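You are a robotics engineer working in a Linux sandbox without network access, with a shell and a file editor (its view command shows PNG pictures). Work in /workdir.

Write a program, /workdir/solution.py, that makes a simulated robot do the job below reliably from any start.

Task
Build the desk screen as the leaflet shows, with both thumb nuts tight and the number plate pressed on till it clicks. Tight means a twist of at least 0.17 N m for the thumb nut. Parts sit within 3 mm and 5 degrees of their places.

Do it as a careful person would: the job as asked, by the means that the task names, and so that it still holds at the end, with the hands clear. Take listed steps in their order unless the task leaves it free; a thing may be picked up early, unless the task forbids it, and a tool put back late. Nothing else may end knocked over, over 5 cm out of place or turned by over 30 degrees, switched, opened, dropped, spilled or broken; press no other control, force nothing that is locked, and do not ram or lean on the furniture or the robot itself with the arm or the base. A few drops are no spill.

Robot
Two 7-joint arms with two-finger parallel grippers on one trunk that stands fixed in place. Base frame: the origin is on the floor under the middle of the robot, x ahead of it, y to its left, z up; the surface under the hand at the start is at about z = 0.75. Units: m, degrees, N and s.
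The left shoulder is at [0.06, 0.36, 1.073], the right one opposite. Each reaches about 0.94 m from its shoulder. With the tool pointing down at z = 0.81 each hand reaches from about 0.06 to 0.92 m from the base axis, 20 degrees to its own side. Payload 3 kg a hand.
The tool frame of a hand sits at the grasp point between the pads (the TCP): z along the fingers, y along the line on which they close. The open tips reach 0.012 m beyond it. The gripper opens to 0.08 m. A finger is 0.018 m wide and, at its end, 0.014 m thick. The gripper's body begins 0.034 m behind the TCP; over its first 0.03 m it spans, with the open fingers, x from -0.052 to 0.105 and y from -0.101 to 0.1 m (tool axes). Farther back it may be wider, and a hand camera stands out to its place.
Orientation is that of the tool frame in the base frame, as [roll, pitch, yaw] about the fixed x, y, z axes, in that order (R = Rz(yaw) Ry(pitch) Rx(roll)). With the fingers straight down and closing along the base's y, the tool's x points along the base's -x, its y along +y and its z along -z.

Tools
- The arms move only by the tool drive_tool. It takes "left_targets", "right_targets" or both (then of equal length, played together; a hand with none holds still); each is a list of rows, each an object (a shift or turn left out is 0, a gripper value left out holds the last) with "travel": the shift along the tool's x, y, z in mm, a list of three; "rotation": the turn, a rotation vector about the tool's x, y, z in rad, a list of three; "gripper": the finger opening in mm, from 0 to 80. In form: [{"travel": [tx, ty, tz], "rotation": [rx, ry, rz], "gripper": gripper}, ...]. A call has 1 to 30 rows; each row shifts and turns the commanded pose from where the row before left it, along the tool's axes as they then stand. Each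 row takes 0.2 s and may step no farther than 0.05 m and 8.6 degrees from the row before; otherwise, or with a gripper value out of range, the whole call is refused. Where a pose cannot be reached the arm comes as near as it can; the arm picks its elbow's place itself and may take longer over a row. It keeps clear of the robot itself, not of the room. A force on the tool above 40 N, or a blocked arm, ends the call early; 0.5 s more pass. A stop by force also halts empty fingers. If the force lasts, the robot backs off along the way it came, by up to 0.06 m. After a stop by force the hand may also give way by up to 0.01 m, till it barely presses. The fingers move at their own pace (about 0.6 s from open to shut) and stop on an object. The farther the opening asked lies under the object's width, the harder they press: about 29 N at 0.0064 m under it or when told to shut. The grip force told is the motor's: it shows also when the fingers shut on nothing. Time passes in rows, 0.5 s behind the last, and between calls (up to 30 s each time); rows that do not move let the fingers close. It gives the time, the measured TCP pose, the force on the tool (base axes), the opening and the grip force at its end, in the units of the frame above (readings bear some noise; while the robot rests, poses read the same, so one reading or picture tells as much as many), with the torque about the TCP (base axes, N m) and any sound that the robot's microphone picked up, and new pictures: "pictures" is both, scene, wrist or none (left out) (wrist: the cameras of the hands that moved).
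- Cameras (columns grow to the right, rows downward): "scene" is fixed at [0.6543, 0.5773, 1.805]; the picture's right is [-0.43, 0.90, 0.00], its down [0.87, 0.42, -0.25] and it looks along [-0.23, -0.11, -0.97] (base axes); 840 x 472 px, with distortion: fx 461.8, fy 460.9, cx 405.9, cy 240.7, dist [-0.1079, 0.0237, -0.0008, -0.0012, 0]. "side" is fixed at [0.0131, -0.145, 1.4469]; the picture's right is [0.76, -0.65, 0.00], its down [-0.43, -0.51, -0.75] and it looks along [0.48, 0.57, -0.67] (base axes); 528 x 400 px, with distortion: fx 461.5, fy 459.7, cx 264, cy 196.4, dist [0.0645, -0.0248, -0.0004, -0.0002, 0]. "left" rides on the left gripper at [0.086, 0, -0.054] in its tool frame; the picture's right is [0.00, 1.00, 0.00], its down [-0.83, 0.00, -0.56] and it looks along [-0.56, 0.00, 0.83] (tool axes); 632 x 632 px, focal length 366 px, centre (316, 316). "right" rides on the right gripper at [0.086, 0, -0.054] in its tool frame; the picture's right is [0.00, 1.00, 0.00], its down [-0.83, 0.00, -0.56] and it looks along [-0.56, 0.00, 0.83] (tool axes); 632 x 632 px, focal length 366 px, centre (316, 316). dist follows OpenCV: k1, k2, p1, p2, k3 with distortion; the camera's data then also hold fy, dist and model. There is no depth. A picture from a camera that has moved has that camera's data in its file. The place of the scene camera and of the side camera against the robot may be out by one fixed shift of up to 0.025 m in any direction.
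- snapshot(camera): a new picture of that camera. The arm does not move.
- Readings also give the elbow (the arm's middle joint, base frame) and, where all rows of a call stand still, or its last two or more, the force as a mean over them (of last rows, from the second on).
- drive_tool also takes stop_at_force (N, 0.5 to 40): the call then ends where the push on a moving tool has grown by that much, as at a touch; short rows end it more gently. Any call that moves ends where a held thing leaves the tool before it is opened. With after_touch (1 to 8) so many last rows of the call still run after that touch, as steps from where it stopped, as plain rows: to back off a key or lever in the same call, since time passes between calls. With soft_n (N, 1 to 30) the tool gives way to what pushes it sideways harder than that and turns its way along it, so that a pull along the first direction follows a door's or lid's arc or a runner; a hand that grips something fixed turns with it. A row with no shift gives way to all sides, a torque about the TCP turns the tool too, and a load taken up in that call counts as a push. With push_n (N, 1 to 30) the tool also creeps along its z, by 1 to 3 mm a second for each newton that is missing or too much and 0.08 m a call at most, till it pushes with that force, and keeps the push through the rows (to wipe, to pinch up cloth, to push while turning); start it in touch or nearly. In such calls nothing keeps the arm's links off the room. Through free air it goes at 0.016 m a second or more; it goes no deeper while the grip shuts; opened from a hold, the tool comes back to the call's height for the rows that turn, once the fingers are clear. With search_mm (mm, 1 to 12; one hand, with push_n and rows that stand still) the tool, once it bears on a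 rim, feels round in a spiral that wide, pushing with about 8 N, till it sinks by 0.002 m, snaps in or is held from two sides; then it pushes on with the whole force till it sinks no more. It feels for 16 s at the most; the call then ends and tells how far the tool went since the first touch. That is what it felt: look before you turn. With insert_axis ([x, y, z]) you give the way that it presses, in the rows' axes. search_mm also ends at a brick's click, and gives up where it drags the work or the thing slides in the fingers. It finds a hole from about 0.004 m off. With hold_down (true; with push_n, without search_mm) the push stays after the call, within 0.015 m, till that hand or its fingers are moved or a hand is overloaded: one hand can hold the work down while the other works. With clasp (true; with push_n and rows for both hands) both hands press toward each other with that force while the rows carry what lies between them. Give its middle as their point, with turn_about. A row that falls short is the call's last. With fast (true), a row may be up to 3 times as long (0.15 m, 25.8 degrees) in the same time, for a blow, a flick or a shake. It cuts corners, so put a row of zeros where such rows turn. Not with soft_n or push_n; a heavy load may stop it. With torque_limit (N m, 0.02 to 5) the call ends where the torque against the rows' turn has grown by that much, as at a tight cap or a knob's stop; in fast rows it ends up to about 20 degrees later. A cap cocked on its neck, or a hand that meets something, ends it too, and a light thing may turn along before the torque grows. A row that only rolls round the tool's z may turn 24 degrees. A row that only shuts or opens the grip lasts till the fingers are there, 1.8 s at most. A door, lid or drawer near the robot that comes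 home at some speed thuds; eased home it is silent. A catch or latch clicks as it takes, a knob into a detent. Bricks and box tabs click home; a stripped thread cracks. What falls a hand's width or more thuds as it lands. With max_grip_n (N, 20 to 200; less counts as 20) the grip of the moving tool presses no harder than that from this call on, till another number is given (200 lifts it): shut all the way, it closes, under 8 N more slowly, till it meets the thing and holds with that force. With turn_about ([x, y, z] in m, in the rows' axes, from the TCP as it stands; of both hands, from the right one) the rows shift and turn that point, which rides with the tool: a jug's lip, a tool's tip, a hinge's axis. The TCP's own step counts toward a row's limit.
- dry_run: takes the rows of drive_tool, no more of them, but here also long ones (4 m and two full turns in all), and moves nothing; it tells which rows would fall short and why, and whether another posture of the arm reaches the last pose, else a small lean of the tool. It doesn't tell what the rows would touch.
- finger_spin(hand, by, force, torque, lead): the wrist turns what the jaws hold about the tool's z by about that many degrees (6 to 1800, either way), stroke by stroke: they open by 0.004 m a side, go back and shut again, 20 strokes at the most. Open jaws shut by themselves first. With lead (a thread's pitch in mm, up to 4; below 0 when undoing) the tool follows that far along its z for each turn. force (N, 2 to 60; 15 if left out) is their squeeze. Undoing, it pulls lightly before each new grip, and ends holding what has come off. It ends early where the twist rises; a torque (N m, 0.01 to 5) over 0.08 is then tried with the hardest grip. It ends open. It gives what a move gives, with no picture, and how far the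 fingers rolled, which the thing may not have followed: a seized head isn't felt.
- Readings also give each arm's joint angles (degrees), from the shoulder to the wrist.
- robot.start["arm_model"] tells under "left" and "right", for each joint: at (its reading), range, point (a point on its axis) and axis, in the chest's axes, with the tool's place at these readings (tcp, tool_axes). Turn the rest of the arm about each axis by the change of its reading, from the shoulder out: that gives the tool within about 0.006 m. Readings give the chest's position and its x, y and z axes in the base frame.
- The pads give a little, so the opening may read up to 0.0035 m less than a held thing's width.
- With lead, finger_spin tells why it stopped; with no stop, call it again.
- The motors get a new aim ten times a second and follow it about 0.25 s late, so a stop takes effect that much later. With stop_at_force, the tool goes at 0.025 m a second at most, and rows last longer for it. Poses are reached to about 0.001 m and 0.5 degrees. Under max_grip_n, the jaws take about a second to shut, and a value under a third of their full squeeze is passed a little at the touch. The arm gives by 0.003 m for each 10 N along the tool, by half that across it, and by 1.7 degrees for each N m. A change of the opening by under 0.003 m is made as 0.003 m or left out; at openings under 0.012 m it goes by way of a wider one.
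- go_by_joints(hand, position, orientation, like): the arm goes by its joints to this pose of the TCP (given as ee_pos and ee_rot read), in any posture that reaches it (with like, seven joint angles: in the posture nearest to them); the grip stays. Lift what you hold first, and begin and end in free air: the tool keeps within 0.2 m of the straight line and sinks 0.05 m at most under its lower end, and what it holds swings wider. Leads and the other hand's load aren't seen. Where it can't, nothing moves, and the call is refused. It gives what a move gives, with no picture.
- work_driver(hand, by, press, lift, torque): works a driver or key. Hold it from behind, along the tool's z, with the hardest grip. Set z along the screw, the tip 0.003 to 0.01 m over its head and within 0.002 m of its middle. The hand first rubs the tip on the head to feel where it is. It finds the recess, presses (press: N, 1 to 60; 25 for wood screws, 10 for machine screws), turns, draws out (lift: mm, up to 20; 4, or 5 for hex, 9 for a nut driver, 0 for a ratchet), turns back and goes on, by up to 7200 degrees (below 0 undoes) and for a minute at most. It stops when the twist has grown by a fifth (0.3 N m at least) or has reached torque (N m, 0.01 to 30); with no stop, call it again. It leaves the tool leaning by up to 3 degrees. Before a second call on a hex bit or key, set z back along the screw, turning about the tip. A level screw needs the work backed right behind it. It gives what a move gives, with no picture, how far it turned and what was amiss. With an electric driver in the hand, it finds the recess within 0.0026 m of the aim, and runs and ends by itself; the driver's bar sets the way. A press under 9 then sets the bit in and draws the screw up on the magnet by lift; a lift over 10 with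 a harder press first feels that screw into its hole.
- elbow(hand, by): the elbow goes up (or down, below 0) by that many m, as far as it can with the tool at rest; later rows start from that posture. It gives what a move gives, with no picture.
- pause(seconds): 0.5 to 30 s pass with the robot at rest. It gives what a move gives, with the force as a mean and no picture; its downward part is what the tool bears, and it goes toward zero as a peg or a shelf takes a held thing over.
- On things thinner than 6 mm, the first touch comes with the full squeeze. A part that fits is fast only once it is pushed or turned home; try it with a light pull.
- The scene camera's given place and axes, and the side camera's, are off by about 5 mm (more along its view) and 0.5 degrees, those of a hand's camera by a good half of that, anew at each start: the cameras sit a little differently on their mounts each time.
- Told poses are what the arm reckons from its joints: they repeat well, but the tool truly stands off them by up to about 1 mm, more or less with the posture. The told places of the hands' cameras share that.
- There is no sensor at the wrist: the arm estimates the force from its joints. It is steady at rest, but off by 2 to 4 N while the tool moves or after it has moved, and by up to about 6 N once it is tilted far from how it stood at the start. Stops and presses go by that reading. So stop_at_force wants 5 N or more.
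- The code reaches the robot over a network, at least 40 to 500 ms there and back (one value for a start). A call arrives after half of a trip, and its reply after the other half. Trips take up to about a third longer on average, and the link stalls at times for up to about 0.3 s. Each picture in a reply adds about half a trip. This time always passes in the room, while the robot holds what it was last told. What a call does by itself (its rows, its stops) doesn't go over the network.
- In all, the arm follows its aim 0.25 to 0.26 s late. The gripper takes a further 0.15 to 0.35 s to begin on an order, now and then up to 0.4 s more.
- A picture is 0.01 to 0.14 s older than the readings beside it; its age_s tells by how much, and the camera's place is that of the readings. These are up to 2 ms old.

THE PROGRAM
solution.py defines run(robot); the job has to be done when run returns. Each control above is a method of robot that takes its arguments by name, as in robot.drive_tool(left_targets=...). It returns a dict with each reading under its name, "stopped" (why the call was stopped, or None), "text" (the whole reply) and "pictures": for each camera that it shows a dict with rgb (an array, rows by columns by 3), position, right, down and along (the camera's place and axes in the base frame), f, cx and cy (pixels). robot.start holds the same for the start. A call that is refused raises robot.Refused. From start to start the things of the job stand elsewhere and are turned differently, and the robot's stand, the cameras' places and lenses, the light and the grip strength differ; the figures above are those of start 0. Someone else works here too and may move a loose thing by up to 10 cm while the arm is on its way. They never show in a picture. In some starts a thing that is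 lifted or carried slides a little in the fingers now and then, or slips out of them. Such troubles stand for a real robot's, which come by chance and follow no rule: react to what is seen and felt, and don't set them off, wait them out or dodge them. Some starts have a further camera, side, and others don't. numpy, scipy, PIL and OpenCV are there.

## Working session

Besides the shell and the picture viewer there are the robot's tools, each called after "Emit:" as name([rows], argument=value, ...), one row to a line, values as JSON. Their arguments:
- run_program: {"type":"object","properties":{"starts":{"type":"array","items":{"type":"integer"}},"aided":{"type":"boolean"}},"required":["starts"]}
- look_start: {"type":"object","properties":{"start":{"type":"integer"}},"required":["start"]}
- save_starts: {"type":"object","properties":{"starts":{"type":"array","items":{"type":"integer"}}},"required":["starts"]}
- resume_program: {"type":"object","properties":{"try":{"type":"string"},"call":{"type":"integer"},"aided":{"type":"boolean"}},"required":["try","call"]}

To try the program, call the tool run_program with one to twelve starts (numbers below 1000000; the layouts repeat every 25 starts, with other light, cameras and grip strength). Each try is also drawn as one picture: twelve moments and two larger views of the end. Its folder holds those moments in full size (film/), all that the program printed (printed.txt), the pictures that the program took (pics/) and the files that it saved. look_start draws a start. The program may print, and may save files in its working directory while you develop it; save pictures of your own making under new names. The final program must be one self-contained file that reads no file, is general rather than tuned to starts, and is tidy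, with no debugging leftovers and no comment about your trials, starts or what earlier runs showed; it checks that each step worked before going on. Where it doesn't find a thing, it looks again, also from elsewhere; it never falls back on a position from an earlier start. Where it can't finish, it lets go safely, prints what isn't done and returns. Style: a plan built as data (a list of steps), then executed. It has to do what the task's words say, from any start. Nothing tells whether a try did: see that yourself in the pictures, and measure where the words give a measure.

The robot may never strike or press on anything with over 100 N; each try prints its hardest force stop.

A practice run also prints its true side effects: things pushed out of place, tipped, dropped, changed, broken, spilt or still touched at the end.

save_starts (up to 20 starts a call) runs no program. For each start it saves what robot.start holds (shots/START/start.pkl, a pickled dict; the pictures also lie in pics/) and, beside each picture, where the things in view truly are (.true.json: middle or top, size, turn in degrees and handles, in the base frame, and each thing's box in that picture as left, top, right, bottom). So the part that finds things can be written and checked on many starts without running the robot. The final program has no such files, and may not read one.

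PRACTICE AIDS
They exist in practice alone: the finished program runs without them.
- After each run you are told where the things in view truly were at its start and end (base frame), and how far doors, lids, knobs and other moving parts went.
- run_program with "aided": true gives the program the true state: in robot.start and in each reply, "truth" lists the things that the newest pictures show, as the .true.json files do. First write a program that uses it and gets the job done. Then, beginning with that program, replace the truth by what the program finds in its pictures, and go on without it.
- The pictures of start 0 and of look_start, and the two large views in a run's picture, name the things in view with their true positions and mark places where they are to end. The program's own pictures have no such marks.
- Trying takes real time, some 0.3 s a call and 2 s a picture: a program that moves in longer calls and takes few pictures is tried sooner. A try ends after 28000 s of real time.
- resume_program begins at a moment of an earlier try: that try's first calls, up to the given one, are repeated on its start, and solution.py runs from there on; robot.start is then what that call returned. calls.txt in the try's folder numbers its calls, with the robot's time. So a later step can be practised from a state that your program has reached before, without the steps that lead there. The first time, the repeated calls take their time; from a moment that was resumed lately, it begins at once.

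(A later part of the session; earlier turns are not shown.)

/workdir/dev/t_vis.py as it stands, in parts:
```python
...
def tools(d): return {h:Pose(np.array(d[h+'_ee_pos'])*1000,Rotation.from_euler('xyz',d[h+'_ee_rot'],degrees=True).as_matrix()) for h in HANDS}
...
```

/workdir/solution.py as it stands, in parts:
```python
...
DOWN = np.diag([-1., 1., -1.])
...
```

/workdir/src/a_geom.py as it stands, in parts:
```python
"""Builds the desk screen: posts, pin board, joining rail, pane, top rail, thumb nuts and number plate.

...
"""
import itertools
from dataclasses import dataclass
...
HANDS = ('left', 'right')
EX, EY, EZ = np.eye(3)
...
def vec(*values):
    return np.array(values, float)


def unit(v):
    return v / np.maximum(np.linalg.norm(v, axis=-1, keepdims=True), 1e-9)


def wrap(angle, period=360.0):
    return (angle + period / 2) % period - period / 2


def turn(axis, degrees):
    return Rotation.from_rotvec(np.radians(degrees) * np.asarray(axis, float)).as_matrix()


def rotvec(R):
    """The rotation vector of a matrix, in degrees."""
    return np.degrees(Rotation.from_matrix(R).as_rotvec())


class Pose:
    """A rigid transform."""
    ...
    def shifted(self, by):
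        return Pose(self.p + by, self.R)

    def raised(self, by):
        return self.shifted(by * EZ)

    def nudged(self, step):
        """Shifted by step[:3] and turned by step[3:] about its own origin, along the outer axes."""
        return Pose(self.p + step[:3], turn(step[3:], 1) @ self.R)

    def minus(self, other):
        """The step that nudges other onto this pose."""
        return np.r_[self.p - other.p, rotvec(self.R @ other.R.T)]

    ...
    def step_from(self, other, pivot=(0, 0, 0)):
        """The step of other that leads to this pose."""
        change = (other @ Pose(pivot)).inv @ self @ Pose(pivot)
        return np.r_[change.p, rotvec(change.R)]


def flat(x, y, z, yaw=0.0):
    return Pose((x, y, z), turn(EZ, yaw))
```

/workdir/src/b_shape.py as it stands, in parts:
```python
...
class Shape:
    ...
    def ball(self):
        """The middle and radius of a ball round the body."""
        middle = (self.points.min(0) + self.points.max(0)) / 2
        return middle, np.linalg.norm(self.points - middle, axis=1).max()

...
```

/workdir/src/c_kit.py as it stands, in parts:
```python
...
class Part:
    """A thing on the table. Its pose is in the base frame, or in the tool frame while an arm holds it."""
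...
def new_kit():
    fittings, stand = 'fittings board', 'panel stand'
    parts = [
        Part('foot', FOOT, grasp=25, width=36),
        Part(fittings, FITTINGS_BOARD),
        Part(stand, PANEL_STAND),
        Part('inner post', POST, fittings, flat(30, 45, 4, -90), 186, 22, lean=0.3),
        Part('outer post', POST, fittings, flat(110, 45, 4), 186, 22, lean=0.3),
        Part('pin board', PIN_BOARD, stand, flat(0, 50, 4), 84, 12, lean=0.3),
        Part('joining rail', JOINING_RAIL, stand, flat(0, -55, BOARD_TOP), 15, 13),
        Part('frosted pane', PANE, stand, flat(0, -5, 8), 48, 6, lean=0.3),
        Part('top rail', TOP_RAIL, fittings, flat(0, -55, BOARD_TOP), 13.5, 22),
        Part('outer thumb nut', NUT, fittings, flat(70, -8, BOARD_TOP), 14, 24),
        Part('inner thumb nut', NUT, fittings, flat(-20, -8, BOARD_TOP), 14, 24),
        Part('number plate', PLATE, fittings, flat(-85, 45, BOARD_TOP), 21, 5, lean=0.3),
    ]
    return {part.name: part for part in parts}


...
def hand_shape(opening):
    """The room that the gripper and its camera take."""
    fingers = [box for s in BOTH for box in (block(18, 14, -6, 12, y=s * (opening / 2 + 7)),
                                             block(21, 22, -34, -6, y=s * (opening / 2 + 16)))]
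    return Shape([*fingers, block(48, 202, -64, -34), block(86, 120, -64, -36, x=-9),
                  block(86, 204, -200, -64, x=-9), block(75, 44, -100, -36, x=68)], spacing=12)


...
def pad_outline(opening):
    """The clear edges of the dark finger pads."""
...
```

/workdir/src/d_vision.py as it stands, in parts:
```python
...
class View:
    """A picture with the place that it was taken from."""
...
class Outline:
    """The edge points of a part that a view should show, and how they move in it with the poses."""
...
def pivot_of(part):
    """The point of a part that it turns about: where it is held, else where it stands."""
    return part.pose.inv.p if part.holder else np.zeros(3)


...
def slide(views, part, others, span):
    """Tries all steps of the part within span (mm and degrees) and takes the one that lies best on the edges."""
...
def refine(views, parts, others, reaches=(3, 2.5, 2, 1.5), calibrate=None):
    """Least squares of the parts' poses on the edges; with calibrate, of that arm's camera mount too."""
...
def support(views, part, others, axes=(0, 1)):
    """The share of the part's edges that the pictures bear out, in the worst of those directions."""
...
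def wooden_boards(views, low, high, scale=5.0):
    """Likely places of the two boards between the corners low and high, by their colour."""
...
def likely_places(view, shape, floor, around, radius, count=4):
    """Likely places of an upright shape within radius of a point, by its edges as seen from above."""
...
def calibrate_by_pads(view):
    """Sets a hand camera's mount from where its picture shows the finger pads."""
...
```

```bash
cd /workdir; cat > src/e_arm.py <<'E'


# ---------------------------------------------------------------- moving

class Trouble(Exception):
    """Something did not go as planned."""


def heading(tool):
    """The tool's turn about the vertical: 0 where its camera looks ahead."""
    return np.degrees(np.arctan2(-tool.R[0, 1], tool.R[1, 1]))


def pointing(yaw, pitch=0.0):
    """Fingers down, turned by yaw; pitch turns the camera's view farther downward."""
    return turn(EZ, yaw) @ turn(EY, pitch) @ DOWN.R


class Arm:
    """One arm: its readings, its reach and its moves."""

    CRUISE = TABLE + 265
    MARGIN = 18.0

    def __init__(self, cell, hand):
        self.cell, self.hand = cell, hand
        self.side = 1 if hand == 'left' else -1
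        self.shoulder = vec(60, 360 * self.side, 1073)
        self.parking = Pose((345, 500 * self.side, 1150), pointing(0))
        self.mount, self.calibrated, self.last_view = CAMERA, False, None
        self.held = None
        self.aim, self.readings_of_aim = self.pose, 0

    @property
    def pose(self):
        reading = self.cell.reading
        return Pose(1000 * np.array(reading[self.hand + '_ee_pos']),
                    Rotation.from_euler('xyz', reading[self.hand + '_ee_rot'], degrees=True).as_matrix())

    @property
    def opening(self):
        return 1000 * self.cell.reading[self.hand + '_grip_width']

    @property
    def force(self):
        return np.array(self.cell.reading[self.hand + '_force'])

    def bearing(self, point):
        return np.degrees(np.arctan2(point[1] - self.shoulder[1], point[0] - self.shoulder[0]))

    def swing(self, tool):
        """The tool's turn against the arm, counted within the range of the last joint."""
        middle = -45 * self.side
        return middle + wrap(heading(tool) - self.bearing(tool.p) - middle)

    def ease(self, tool):
        """Roughly how many mm a pose lies inside the arm's limits."""
        axis = tool.R[:, 2]
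        back = self.shoulder - (tool.p - 207 * axis)
        stretch = np.linalg.norm(back - 88 * unit(back - axis * (back @ axis)))
        return min(715 - stretch, stretch - 200, 2 * (156 - abs(self.swing(tool) + 45 * self.side)))

    def room(self, tool, opening=None, ignore=()):
        """How near the hand and what it holds would come to anything else."""
        bodies = [(hand_shape(round(self.opening if opening is None else opening)), tool)]
        if self.held:
            bodies.append((self.held.shape, tool @ self.held.pose))
        things = [p for p in self.cell.standing() if p not in ignore]
        return min([60.0, *(gap(shape, pose, p.shape, p.pose) for shape, pose in bodies for p in things)])

    def between(self, a, b, step=45.0, eased=True):
        """Poses from a to b, no more than step apart, turning the way that the wrist can."""
        sweep = self.swing(b) + self.bearing(b.p) - self.swing(a) - self.bearing(a.p)
        lean = rotvec(turn(EZ, -sweep) @ b.R @ a.R.T)
        rows = max(np.linalg.norm(b.p - a.p) / step, (abs(sweep) + np.linalg.norm(lean)) / 8)
        t = np.linspace(0, 1, int(np.ceil(rows * (1.5 if eased else 1) + 1e-6)) + 1)[1:]
        return [Pose(a.p + s * (b.p - a.p), turn(EZ, s * sweep) @ turn(lean, s) @ a.R)
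                for s in (t * t * (3 - 2 * t) if eased else t)]

    def call(self, rows, **options):
        """One call of drive_tool; tells why it stopped, if it did."""
        reply = self.cell.note(self.cell.robot.drive_tool(**{self.hand + '_targets': rows}, **options))
        if reply['stopped'] or 'push_n' in options:
            self.aim, self.readings_of_aim = self.pose, 0
        return reply['stopped']

    def follow(self, poses, opening=None, picture=False, **options):
        """Drives through the poses; tells why it stopped short, if it did."""
        rows = []
        for pose in poses:
            step = pose.step_from(self.aim)
            rows.append({'travel': step[:3].tolist(), 'rotation': np.radians(step[3:]).tolist()})
            self.aim = pose
        if opening is not None:
            rows[0]['gripper'] = float(opening)
        for first in range(0, len(rows), 30):
            wanted = {'pictures': 'wrist'} if picture and first + 30 >= len(rows) else {}
            stopped = self.call(rows[first:first + 30], **options, **wanted)
            if stopped:
                return stopped
        return None

    def glide(self, poses, **options):
        """Drives through free air and comes to rest; the readings there correct the reckoned aim."""
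        stopped = self.follow([*poses, poses[-1], poses[-1]], **options)
        if stopped:
            raise Trouble(f'the {self.hand} arm was stopped: {stopped}')
        miss = self.pose.minus(self.aim)
        self.readings_of_aim += 1
        far = np.linalg.norm(miss[:3]) > 2.5
        self.aim = self.aim.nudged(miss * (1 if far else max(0.3, 1 / (self.readings_of_aim + 0.3))))
        if np.linalg.norm(miss[:3]) > 15:
            raise Trouble(f'the {self.hand} arm cannot reach its aim')

    def route(self, goal):
        """The shortest of some ways over or round the things between here and the goal."""
        start = self.aim
        across = goal.p - start.p
        distance, aside = np.linalg.norm(across[:2]), unit(np.cross(EZ, across))
        low = max(start.p[2], goal.p[2], self.CRUISE if distance > 150 and not self.held else 0)
        ways = itertools.product((0, 15, 35, 60, 90, 130, 170, 210, 250), (0, 60, -60, 120, -120, 180, -180))
        best = None
        for up, out in sorted(ways, key=lambda way: way[0] + 0.5 * abs(way[1])):
            a, b = (p.raised(low + up - p.p[2]) for p in (start, goal))
            level = self.between(a, b, 30)
            shares = [np.linalg.norm(p.p - a.p) / max(distance, 1) for p in level]
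            level = [p.shifted(out * np.sin(np.pi * s) * aside) for p, s in zip(level, shares)]
            steps = np.diff([a.p, *(p.p for p in level)], axis=0)
            if np.linalg.norm(steps, axis=1).max() > 48 or any(self.room(p) < self.MARGIN for p in (a, b, *level)):
                continue
            ease = min(map(self.ease, (a, *level)))
            if best is None or ease > best[0]:
                best = ease, [*self.between(start, a), *level, *self.between(b, goal)]
            if ease >= min(5, self.ease(start), self.ease(goal)) - 1:
                break
        if best is None:
            raise Trouble(f'the {self.hand} arm finds no clear way')
        return best[1]

    def travel(self, goal, **options):
        self.cell.make_way(self)
        self.glide(self.route(goal), **options)

    def look(self, goal=None, opening=None):
        """Takes a picture with the hand's camera, from goal or from where it is."""
        if goal is None:
            self.follow([self.aim], picture=True)
        else:
            self.travel(goal, opening=opening, picture=True)
        return self.view()

    def view(self):
        cell = self.cell
        picture = cell.reading.get('pictures', {}).get(self.hand) or cell.robot.snapshot(camera=self.hand)['pictures'][self.hand]
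        self.last_view = View(picture, self, {hand: arm.pose for hand, arm in cell.arms.items()}, self.opening)
        return self.last_view

    def settle(self, goal, points, tolerance, tries=7):
        """Approaches goal from above until those points of the tool frame are, seen from above, where they should be."""
        for attempt in range(tries):
            miss = np.linalg.norm((self.pose(points) - goal(points))[:, :2], axis=1).max()
            if miss < tolerance * (1 + 0.15 * attempt) and abs(self.pose.p[2] - goal.p[2]) < 1:
                return
            detour = goal.nudged(vec(1.5, 1.5, 6, 0.3, 0.3, 0.5) * ((-1) ** attempt, 1, 1, 1, 1, (-1) ** (attempt // 2)))
            self.glide([*self.between(self.aim, detour, 10), detour, goal.raised(3), goal.raised(1), goal])

    def feel(self, goal, force=7.0, **options):
        """Goes straight to goal, slowly over the last mm; tells whether it met something on the way."""
        length = np.linalg.norm(goal.p - self.aim.p)
        near = goal.shifted(unit(self.aim.p - goal.p) * min(4, length))
        poses = [*self.between(self.aim, near, 12, eased=False), *self.between(near, goal, 1.5, eased=False)]
        return bool(self.follow(poses, stop_at_force=force, **options))

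    def grip(self, opening):
        self.call([{'gripper': float(opening)}])
E
cat > src/f_cell.py <<'E'


# ---------------------------------------------------------------- the table and what is on it

class Cell:
    """The robot and what it knows of the table."""

    SURE = 0.45

    def __init__(self, robot):
        self.robot, self.reading = robot, robot.start
        self.parts = new_kit()
        self.arms = {hand: Arm(self, hand) for hand in HANDS}
        self.foot = self.parts['foot']
        self.boards = [self.parts['fittings board'], self.parts['panel stand']]

    def note(self, reply):
        self.reading = reply
        return reply

    def known(self):
        return [p for p in self.parts.values() if p.pose is not None]

    def standing(self):
        return [p for p in self.known() if not p.holder]

    def carried_by(self, base):
        """The parts that go along when a board or the foot is moved."""
        if base is self.foot:
            return [p for p in self.standing() if p.fitted]
        return [p for p in self.parts.values() if p.board == base.name and not p.holder and not p.fitted]

    def base_of(self, part):
        return self.foot if part.fitted else self.parts.get(part.board, part)

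    def make_way(self, mover):
        """Parks the other arm."""
        for arm in self.arms.values():
            if arm is not mover and np.linalg.norm(arm.aim.p - arm.parking.p) > 30:
                arm.glide(arm.route(arm.parking))

    def nearest_arm(self, point):
        return min(self.arms.values(), key=lambda arm: np.linalg.norm(point[:2] - arm.shoulder[:2]))

    def overview(self, point, arm=None, yaw=0.0):
        """A picture of the table round a point, from well above."""
        arm = arm or self.nearest_arm(point)
        yaw += arm.bearing(point)
        choices = []
        for pitch, back in ((20, 120), (10, 160), (0, 200), (0, 260), (-10, 320), (20, 40), (30, 0)):
            R = pointing(yaw, pitch)
            camera = vec(*point[:2], TABLE + 410) - turn(EZ, yaw) @ vec(back, 0, 0)
            choices.append(Pose(camera - R @ CAMERA.p, R))
        return arm.look(max(choices, key=lambda tool: min(arm.ease(tool), 25)), None if arm.held else 80)

    def vantage(self, arm, R, part, spot, height=130.0):
        """A tool pose with the orientation R from which the camera has a near, clear view of a spot on a part."""
        trial = copy.copy(arm.last_view)
        trial.opening = arm.opening if arm.held else 80
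        behind = unit(R[:, 0] * (1, 1, 0))
        total = (np.linalg.norm(part.shape.points - spot, axis=1) < 30).sum()
        best = None
        for back, side in itertools.product((25, 65, 110, 160), (0, 45, -45, 80, -80)):
            cost = 0.3 * (back + abs(side))
            if best and cost > best[0]:
                continue
            tool = Pose(part.pose(spot) + height * EZ + back * behind + side * np.cross(EZ, behind) - R @ CAMERA.p, R)
            while arm.room(tool, trial.opening) < arm.MARGIN + 2:
                tool, cost = tool.raised(10), cost + 3
            trial.tools = {**trial.tools, arm.hand: tool}
            shown = (np.linalg.norm(Outline(trial, part, self.known()).points - spot, axis=1) < 30).sum()
            cost += 300 * max(0.0, 0.55 - shown / total) + 10 * max(0.0, 12 - arm.ease(tool))
            if best is None or cost < best[0]:
                best = cost, tool
        return best[1]

    def lay_out(self, board, pose):
        """Puts a board's parts where they belong on it."""
        board.pose = pose
        for part in self.carried_by(board):
            part.pose, part.floor = pose @ part.home, TABLE + part.home.p[2]

    def weigh_board(self, view, board, guess):
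        """Fits a board near a guess and tells how well the picture shows it with its parts."""
        self.lay_out(board, guess)
        slide([view], board, self.known(), (14, 14, 0, 0, 0, 4))
        refine([view], [board], self.known(), (4, 3, 2))
        self.lay_out(board, board.pose)
        marks = [support([view], board, self.known())] * 2
        for part in self.carried_by(board):
            slide([view], part, self.known(), (2.5, 2.5, 0, 0, 0, 0))
            marks.append(support([view], part, self.known()))
        return np.mean(marks)

    def identify_board(self, view, around, boards):
        """Finds which of the boards, if any, a picture shows near a point."""
        places = wooden_boards([view], around - 320, around + 320)
        places = [p for p in places if np.linalg.norm(p[:2] - around) < 160][:1]
        before = {p: (p.pose, p.floor) for p in self.parts.values()}
        best = self.SURE, before
        for (x, y, yaw), board, flip in itertools.product(places, boards, (0, 180)):
            mark = self.weigh_board(view, board, flat(x, y, TABLE, yaw + flip))
            if mark > best[0]:
                best = mark, {p: (p.pose, p.floor) for p in self.parts.values()}
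            self.restore(before)
        self.restore(best[1])
        return best[1] is not before

    @staticmethod
    def restore(state):
        for part, (pose, floor) in state.items():
            part.pose, part.floor = pose, floor

    def identify(self, view, part, floors, around, radius):
        """Searches a picture for a part that stands upright at one of those heights, near a point."""
        before = {p: (p.pose, p.floor) for p in (part, *self.carried_by(part))}
        others = [p for p in self.known() if p not in before]
        best = self.SURE, None, None
        for floor in floors:
            for guess in likely_places(view, part.shape, floor, around, radius):
                part.pose, part.floor = guess, floor
                mark = locate([view], part, others, (5, 4, 0, 0, 0, 1.5))
                if mark > best[0]:
                    best = mark, part.pose, floor
        self.restore(before)
        if best[1] is not None:
            self.move_to(part, best[1])
            part.floor = best[2]
        return best[1] is not None

    def move_to(self, base, pose):
        """Takes note that a thing stands elsewhere, with all that it carries; a half turn of it looks the same."""
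        if base.pose is not None:
            if abs(wrap(pose.yaw - base.pose.yaw)) > 90:
                pose = pose @ flat(0, 0, 0, 180)
            for part in self.carried_by(base):
                part.pose = pose @ base.pose.inv @ part.pose
        base.pose = pose

    def fixed_views(self, reply):
        return [View(picture) for name, picture in reply['pictures'].items() if name not in HANDS]

    def survey(self):
        """Finds both boards and the foot."""
        views = self.fixed_views(self.reading)
        for arm in self.arms.values():
            views.append(arm.view())
            calibrate_by_pads(views[-1])
        for arm in self.arms.values():
            arm.glide(arm.between(arm.aim, arm.aim.raised(max(0, TABLE + 340 - arm.aim.p[2]))))
        for sweep in ([], [(520, 600), (520, -300)], [(650, 150), (400, 150), (520, -650)]):
            if sweep:
                self.make_way(None)
                views = self.fixed_views(self.robot.snapshot(camera='scene')) + [self.overview(vec(*p)) for p in sweep]
            for x, y, _ in wooden_boards(views, vec(150, -950), vec(1150, 1150))[:3]:
                missing, spot = [b for b in self.boards if b.pose is None], vec(x, y)
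                if missing and all(np.linalg.norm(b.pose.p[:2] - spot) > 180 for b in self.boards if b not in missing):
                    self.identify_board(self.overview(spot), spot, missing)
            if all(board.pose is not None for board in self.boards):
                break
        else:
            raise Trouble('the boards with the parts are not to be seen')
        middle = (self.boards[0].pose.p + self.boards[1].pose.p) / 2
        outward = unit(np.cross(self.boards[1].pose.p - middle, EZ))
        for out, yaw in ((0, 0), (120, 0), (-80, 30), (50, -40)):
            spot = middle + out * outward
            if self.identify(self.overview(spot, yaw=yaw), self.foot, [TABLE], spot, 200):
                return
        raise Trouble('the foot is not to be seen')

    def calibrate(self, arm, board):
        """Measures how the camera sits on the hand, from the finger pads and a board seen from three sides."""
        for _ in range(3):
            parts, views = [board, *self.carried_by(board)], []
            for swing, back in ((-55, 60), (0, 110), (55, 60)):
                choices = []
                for more in (0, 50, 100, 150):
                    R = pointing(arm.bearing(board.pose.p) + swing, 10)
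                    camera = board.pose.p + back * unit(R[:, 0] * (1, 1, 0)) + 320 * EZ
                    camera += more * unit((arm.shoulder - camera) * (1, 1, 0))
                    choices.append(Pose(camera - R @ CAMERA.p, R))
                views.append(arm.look(max(choices, key=lambda tool: min(arm.ease(tool), 20)), 80))
            pads = Part('pads', pad_outline(arm.opening), pose=Pose(), holder=arm)
            mount = arm.mount
            for part in parts:
                slide(views, part, self.known(), (3, 3, 0, 0, 0, 0.7))
            refine(views, [*parts, pads], self.known(), (4, 3, 2, 1.5), calibrate=arm)
            if min(support([view], board, self.known()) for view in views) > self.SURE:
                arm.calibrated = True
                return
            arm.mount = mount
            self.search(board)
        raise Trouble(f'the camera of the {arm.hand} hand could not be measured')

    def search(self, part, arm=None):
        """Looks round for a thing that is not where it was."""
        base = self.base_of(part)
        for yaw in (0, 40, -40):
            around = part.pose.p[:2]
            view = self.overview(around, arm, yaw)
            if base in self.boards:
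                found = self.identify_board(view, base.pose.p[:2], [base])
            else:
                found = self.identify(view, base, [base.floor], base.pose.p, 150)
            if found and (part is base or locate([view], part, self.known()) > self.SURE):
                return
            if part is not base and not part.fitted:
                if self.identify(view, part, [part.floor, TABLE], around, 150):
                    part.board = None
                    return
        raise Trouble(f'the {part.name} is not to be seen')

    def study(self, arm, R, sights):
        """Measures parts from near by. sights: pairs of a part and the spot on it that matters."""
        for _ in range(3):
            views = [arm.look(self.vantage(arm, R, part, spot), None if arm.held else 80) for part, spot in sights]
            before = {part: (part.pose, part.floor) for part, _ in sights}
            lost = [p for p in before if locate([v for v, s in zip(views, sights) if s[0] is p], p, self.known()) < self.SURE]
            if not lost:
                return views[-1]
            self.restore(before)
            was = lost[0].pose
            self.search(lost[0], arm)
            R = turn(EZ, wrap(lost[0].pose.yaw - was.yaw, 180)) @ R
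        raise Trouble(f'the {lost[0].name} could not be measured')
E
sed -i 's/^import itertools/import copy\nimport itertools/' src/a_geom.py
cat > dev/hooks.py <<'E'


# ======== DEV HOOKS
import pickle, time
np.set_printoptions(precision=2, suppress=True, linewidth=220)
DEV = {'n': 0, 'cell': None, 'save': True}
def clock(): return f"[{DEV['cell'].reading['clock']:6.1f} #{DEV.get('calls',0)}]" if DEV['cell'] else ''
def fmt(p): return f'{p.p} y{p.yaw:.2f} t{p.tilt:.2f}'
def _wrap(obj, name, after):
    orig = getattr(obj, name) if not isinstance(obj, dict) else obj[name]
    def f(*a, **k):
        r = orig(*a, **k); after(r, *a, **k); return r
    if isinstance(obj, dict): obj[name] = f
    else: setattr(obj, name, f)
def _init(r, self, robot):
    DEV['cell'] = self
_wrap(Cell, '__init__', _init)
def _note(r, self, reply):
    DEV['calls'] = DEV.get('calls', 0) + 1
    extra = [l for l in reply['text'].split('\n') if not l.startswith(('left_', 'right_', 'chest', 'clock', 'left joints', 'right joints', 'truth'))]
    if extra: print(clock(), 'TEXT', ' | '.join(extra)[:420], *[(h[0], self.arms[h].pose.p, self.arms[h].force) for h in HANDS if self.arms[h].held])
    if reply.get('truth'):
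        for o in reply['truth']:
            if 'size' not in o: continue
            old = DEV.setdefault('truth', {}).setdefault(o['name'], [])
            c = np.array(o['centre']) * 1000
            if not any(np.linalg.norm(c - x) < 2.5 for x in old):
                old.append(c)
                if DEV['calls'] > 1: print(clock(), 'truth', o['name'], c, o['yaw'], o['tilt'])
_wrap(Cell, 'note', _note)
def _view(r, self):
    DEV['n'] += 1; r.id = DEV['n']
    c = self.cell
    state = {n: (None if p.pose is None else (p.pose.p, p.pose.R), p.floor, p.holder.hand if p.holder else None, p.fitted, p.board) for n, p in c.parts.items()}
    pic = c.reading.get('pictures', {}).get(self.hand)
    if pic is not None and DEV['save']:
        cv2.imwrite(f'v{r.id:03d}.png', pic['rgb'][:, :, ::-1])
        pickle.dump({'pic': {k: v for k, v in pic.items() if k != 'rgb'}, 'hand': self.hand, 'tools': {h: (t.p, t.R) for h, t in r.tools.items()}, 'opening': r.opening, 'mount': (self.mount.p, self.mount.R), 'state': state, 'truth': c.reading.get('truth')}, open(f'v{r.id:03d}.pkl', 'wb'))
_wrap(Arm, 'view', _view)
_locate = locate
def locate(views, part, others, *a, **k):
    was = part.pose; r = _locate(views, part, others, *a, **k)
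    print(clock(), 'locate', part.name, 'HELD' if part.holder else '', [v.id for v in views], f'q{r:.2f}', 'moved', part.pose.step_from(was, pivot_of(part)), fmt(part.pose))
    return r
_wrap(Cell, 'weigh_board', lambda r, self, view, board, guess: print(clock(), 'weigh', board.name, view.id, f'q{r:.2f}', fmt(board.pose)))
_wrap(Cell, 'calibrate', lambda r, self, arm, board: print(clock(), 'calibrated', arm.hand, arm.mount.step_from(CAMERA)))
_wrap(Arm, 'grip', lambda r, self, opening: print(clock(), 'grip', opening, self.opening, self.cell.reading[self.hand + '_finger_force'], self.force))
_wrap(Arm, 'feel', lambda r, self, goal, *a, **k: print(clock(), 'feel', r, 'miss', self.pose.minus(goal), 'F', self.force, 'T', self.cell.reading[self.hand + '_ft_torque'], 'q', np.round(self.cell.reading[self.hand + '_joint angles']).astype(int)))
_wrap(Arm, 'settle', lambda r, self, goal, points, *a, **k: print(clock(), 'settle', (self.pose(points) - goal(points)).ravel()))
_trouble = Trouble.__init__
def _tr(self, *a): print(clock(), 'TROUBLE', type(self).__name__, *a); _trouble(self, *a)
Trouble.__init__ = _tr
E
cat > src/g_jobs.py <<'E'


# ---------------------------------------------------------------- where the parts belong

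def posts_of(cell):
    return cell.parts['inner post'], cell.parts['outer post']


def socket_seat(cell, end):
    return cell.foot.pose @ flat(end * SOCKET_X, 0, SOCKET_FLOOR, 180 if end > 0 else 0)


def span_seat(cell, point, height):
    """The pose midway between the same point of both posts, at a height over the table."""
    a, b = (post.pose(point) for post in posts_of(cell))
    return flat(*(a + b)[:2] / 2, cell.foot.pose.p[2] + height, np.degrees(np.arctan2(b[1] - a[1], b[0] - a[0])))


def grips_of(part):
    """Ways to hold a part, as poses of the tool in the part's frame, each with how much it is disliked."""
    if part.shape is NUT:
        return [(flat(0, 0, part.grasp, yaw) @ DOWN, 0) for yaw in range(0, 360, 15)]
    ways = [(0, 0)]
    if part.shape in (PIN_BOARD, JOINING_RAIL, PANE):
        ways += itertools.product((-8, 0, 8), (-30, -15, 0, 15, 30))
    return [(Pose((along, 0, part.grasp + 0.15 * abs(pitch)), pointing(yaw, pitch)), abs(pitch) + 0.6 * abs(along))
            for pitch, along in ways for yaw in (0, 180)]


def best_grasp(cell, part, seats, rise):
    """The arm, grip and seat with which a part is picked and placed farthest from the arm's limits."""
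    options = []
    for arm, (grip, dislike) in itertools.product(cell.arms.values(), grips_of(part)):
        pick = part.pose @ grip
        first = min(arm.ease(pick), arm.ease(pick.raised(50)), 45)
        for seat in seats:
            place = seat @ grip
            ease = min(first, arm.ease(place), arm.ease(place.raised(rise + 25)))
            awkward = sum(max(0, abs(arm.swing(tool)) - 80) for tool in (pick, place))
            options.append((ease - dislike - 0.2 * awkward, ease, arm, grip, seat))
    options.sort(key=lambda option: -option[0])
    for _, ease, arm, grip, seat in options:
        if arm.room(part.pose @ grip, part.width + 14, ignore=[part]) > 1.2:
            return ease, arm, grip, seat
    raise Trouble(f'there is no room to take the {part.name}')


def pick(cell, arm, part, grip):
    if not arm.calibrated:
        cell.calibrate(arm, min(cell.boards, key=lambda board: np.linalg.norm(board.pose.p - arm.shoulder)))
    high = part.shape.points[:, 2].max()
    toward = np.sign(grip.R[0, 0]) * (part.shape.points[:, 0].max() if part.shape.ball[1] > 50 and part.shape is not POST else 0)
    cell.study(arm, (part.pose @ grip).R, [(part, vec(toward, 0, min(high, POST_TOP)))])
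    tool = part.pose @ grip
    above = tool.raised(high - part.grasp + 25)
    arm.travel(above, opening=part.width + 14)
    arm.settle(above, np.zeros((1, 3)), 0.5)
    if arm.feel(tool, 8):
        raise Trouble(f'the hand met something over the {part.name}')
    arm.grip(0)
    if not -4 < arm.opening - part.width < 2:
        raise Trouble(f'the {part.name} is not in the fingers')
    held = arm.pose.inv @ part.pose
    part.pose, part.holder, arm.held = held, arm, part
    part.pose = grip.inv @ Pose((grip @ held).p * (1, 0, 1))
    arm.feel(arm.aim.raised(25), 15)
    arm.glide(arm.between(arm.aim, arm.aim.raised(20)), picture=True)
    check_grip(cell, arm, arm.view())


def check_grip(cell, arm, view):
    return locate([view], arm.held, cell.known(), (3, 0, 3, 0, 1.5, 0))


def release(cell, arm):
    part = arm.held
    pose = arm.pose @ part.pose
    arm.grip(part.width + 14)
    part.pose, part.holder, arm.held = pose, None, None
    arm.glide(arm.between(arm.aim, arm.aim.raised(part.shape.points[:, 2].max() - part.grasp + 35), 20))


def hover(cell, arm, seat, height, tips, tolerance):
    part = arm.held
    goal = seat.raised(height) @ part.pose.inv
    check_grip(cell, arm, arm.look(goal))
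    goal = seat.raised(height) @ part.pose.inv
    arm.settle(goal, part.pose(tips), tolerance)
    return seat @ part.pose.inv


def stand_post(cell, post, end):
    ease, arm, grip, seat = best_grasp(cell, post, [socket_seat(cell, end)], 35)
    print('grasp', arm.hand, ease)
    pick(cell, arm, post, grip)
    cell.study(arm, (seat @ grip).R, [(cell.foot, vec(end * SOCKET_X, 0, BEAM_TOP))])
    seat = socket_seat(cell, end)
    tool = hover(cell, arm, seat, 36, np.zeros((1, 3)), 0.5)
    arm.feel(tool.raised(22))
    check_grip(cell, arm, arm.look())
    arm.feel(tool.raised(-3))
    check_grip(cell, arm, arm.look())
    print('post bottom', (arm.pose @ post.pose).p, arm.force)
    release(cell, arm)
    post.fitted, post.floor = True, seat.p[2]
    cell.study(arm, arm.aim.R, [(post, vec(0, 0, POST_TOP))])
    print('post off seat', post.pose.step_from(seat))


def drop_panel(cell, panel, height, entry):
    spot = vec(7, 0, POST_TOP)
    seats = lambda: [span_seat(cell, spot, height) @ flat(0, 0, 0, flip) for flip in (0, 180)]
    ease, arm, grip, seat = best_grasp(cell, panel, seats(), entry)
    print('grasp', arm.hand, ease)
    pick(cell, arm, panel, grip)
    if panel.shape is TOP_RAIL:
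        spot = vec(STUD_X, 0, STUD_TOP)
    cell.study(arm, (seat @ grip).R, [(post, spot) for post in posts_of(cell)])
    print('span', np.linalg.norm(posts_of(cell)[0].pose(spot) - posts_of(cell)[1].pose(spot)))
    seat = min(seats(), key=lambda s: abs(wrap(s.yaw - seat.yaw)))
    tool = hover(cell, arm, seat, entry + 6, np.array([(-145, 0, 0), (145, 0, 0)]), 0.5)
    arm.feel(tool.raised(entry - 5))
    check_grip(cell, arm, arm.look())
    arm.feel(tool.raised(-3))
    check_grip(cell, arm, arm.look())
    print('panel bottom', (arm.pose @ panel.pose).p, arm.force)
    release(cell, arm)
    panel.fitted, panel.floor = True, seat.p[2]
    cell.study(arm, arm.aim.R, [(panel, vec(np.sign(grip.R[0, 0]) * 130, 0, panel.shape.points[:, 2].max()))])
    print('panel off seat', panel.pose.step_from(seat))


def run(robot):
    cell = Cell(robot)
    cell.survey()
    a, b = posts_of(cell)
    end = max(BOTH, key=lambda e: min(best_grasp(cell, a, [socket_seat(cell, e)], 35)[0], best_grasp(cell, b, [socket_seat(cell, -e)], 35)[0]))
    stand_post(cell, a, end)
    stand_post(cell, b, -end)
    drop_panel(cell, cell.parts['pin board'], 38, 166)
    drop_panel(cell, cell.parts['joining rail'], 132, 66)
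    drop_panel(cell, cell.parts['frosted pane'], 146, 58)
    drop_panel(cell, cell.parts['top rail'], 204, 19)
E
cat > dev/mk.sh <<'E'
#!/bin/bash
# mk.sh [final | extra dev files]
cd /workdir
if [ "$1" = final ]; then cat src/*.py > solution.py; else cat src/*.py dev/hooks.py "$@" > solution.py; fi
python3 -m py_compile solution.py && wc -l solution.py
E
chmod +x dev/mk.sh; dev/mk.sh
```

```text
1156 solution.py
```

Emit:
run_program(starts=[0], aided=true)

```text
start 0: the program crashed; ended at 95 s after 25 calls; force stops 1, the hardest at 80 N; side effects: screen post0 is still touched; picture: runs/008_start0/film.png
truly, at the start (base frame, m): screen foot middle [0.499, 0.481, 0.769], turned 60.0 degrees; grooved post middle [0.501, 0.201, 0.862], turned -93.0 degrees; grooved post middle [0.581, 0.198, 0.862], turned -3.0 degrees; pin board middle [0.453, 0.842, 0.804], turned 11.0 degrees; joining rail middle [0.473, 0.739, 0.782], turned 11.0 degrees; frosted pane middle [0.464, 0.788, 0.787], turned 11.0 degrees; top rail middle [0.466, 0.103, 0.777], turned -3.0 degrees; thumb nut middle [0.448, 0.151, 0.779], turned -93.0 degrees; thumb nut middle [0.538, 0.146, 0.78], turned -93.0 degrees; number plate middle [0.386, 0.207, 0.792], turned -3.0 degrees; fittings board middle [0.469, 0.158, 0.761], turned -93.0 degrees; light switch rocker middle [0.885, 0.15, 1.193], turned to 7.0 degrees (shut -7.0, open 7.0); panel stand middle [0.463, 0.793, 0.761], turned -79.0 degrees
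truly, at the end (base frame, m): screen foot middle [0.499, 0.481, 0.769], turned 60.0 degrees; grooved post middle [0.529, 0.366, 0.858], turned 60.0 degrees; grooved post middle [0.581, 0.198, 0.862], turned -3.0 degrees; pin board middle [0.453, 0.842, 0.804], turned 11.0 degrees; joining rail middle [0.473, 0.739, 0.782], turned 11.0 degrees; frosted pane middle [0.464, 0.788, 0.787], turned 11.0 degrees; top rail middle [0.466, 0.103, 0.777], turned -3.0 degrees; thumb nut middle [0.448, 0.151, 0.779], turned -93.0 degrees; thumb nut middle [0.538, 0.146, 0.78], turned -93.0 degrees; number plate middle [0.386, 0.207, 0.792], turned -3.0 degrees; fittings board middle [0.469, 0.158, 0.761], turned -93.0 degrees; screen leaflet middle [0.754, 0.69, 0.883], turned -91.0 degrees
truly, parts that move: light switch rocker turns from -7 (shut) to 7 (open) degrees: 7 at the start, 7 to 7 on the way, 7 at the end
 F [-0.9  0.4  0.7] T [0.07, -0.14, 0.0] q [  1  -2  19 142   0  39 -73]
[  83.3 #21] grip 0 21.9 29.1 [-0.8  0.6  0.9]
[  85.3 #22] truth grooved post [501. 202. 887.] -92.0 0
[  85.3 #22] feel False miss [-0.    0.84 -0.1   0.16 -0.18 -0.08] F [ 0.3  0.5 -2.4] T [-0.03, 0.03, -0.07] q [  1  -5  19 141   2  43 -74]
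[  86.4 #23] truth grooved post [501. 201. 907.] -92.0 0
[  86.4 #23] locate inner post HELD [16] q0.93 moved [-0.65 -0.    0.04 -0.14 -0.31  0.11] [ -1.37  -0.47 185.65] y179.89 t179.66
[  93.2 #24] truth grooved post [525. 365. 906.] 60.0 0
[  94.6 #25] TEXT stops so far: 1, the hardest at 80 N | stopped in row 5 (left hand): the force on the tool passed its limit at 80 N (the readings are from after the stop); the commanded pose is now the measured one ('l', array([528.8, 365.2, 931. ]), array([-0.9,  1.2,  2.2]))
[  94.6 #25] truth grooved post [529. 366. 858.] 60.0 0
[  94.6 #25] TROUBLE Trouble the left arm was stopped: stopped in row 5 (left hand): the force on the tool passed its limit at 80 N (the readings are from after the stop); the commanded pose is now the measured one
Traceback (most recent call last):
  File "solution.py", line 1099, in run
    stand_post(cell, a, end)
    ~~~~~~~~~~^^^^^^^^^^^^^^
  File "solution.py", line 1057, in stand_post
    cell.study(arm, (seat @ grip).R, [(cell.foot, vec(end * SOCKET_X, 0, BEAM_TOP))])
    ~~~~~~~~~~^^^^^^^^^^^^^^^^^^^^^^^^^^^^^^^^^^^^^^^^^^^^^^^^^^^^^^^^^^^^^^^^^^^^^^^
  File "solution.py", line 952, in study
    views = [arm.look(self.vantage(arm, R, part, spot), None if arm.held else 80) for part, spot in sights]
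             ~~~~~~~~^^^^^^^^^^^^^^^^^^^^^^^^^^^^^^^^^^^^^^^^^^^^^^^^^^^^^^^^^^^^
  File "solution.py", line 710, in look
    self.travel(goal, opening=opening, picture=True)
    ~~~~~~~~~~~^^^^^^^^^^^^^^^^^^^^^^^^^^^^^^^^^^^^^
  File "solution.py", line 703, in travel
    self.glide(self.route(goal), **options)
    ~~~~~~~~~~^^^^^^^^^^^^^^^^^^^^^^^^^^^^^
  File "solution.py", line 668, in glide
    raise Trouble(f'the {self.hand} arm was stopped: {stopped}')
<run_path>.Trouble: the left arm was stopped: stopped in row 5 (left hand): the force on the tool passed its limit at 80 N (the readings are from after the stop); the commanded pose is now the measured one
```

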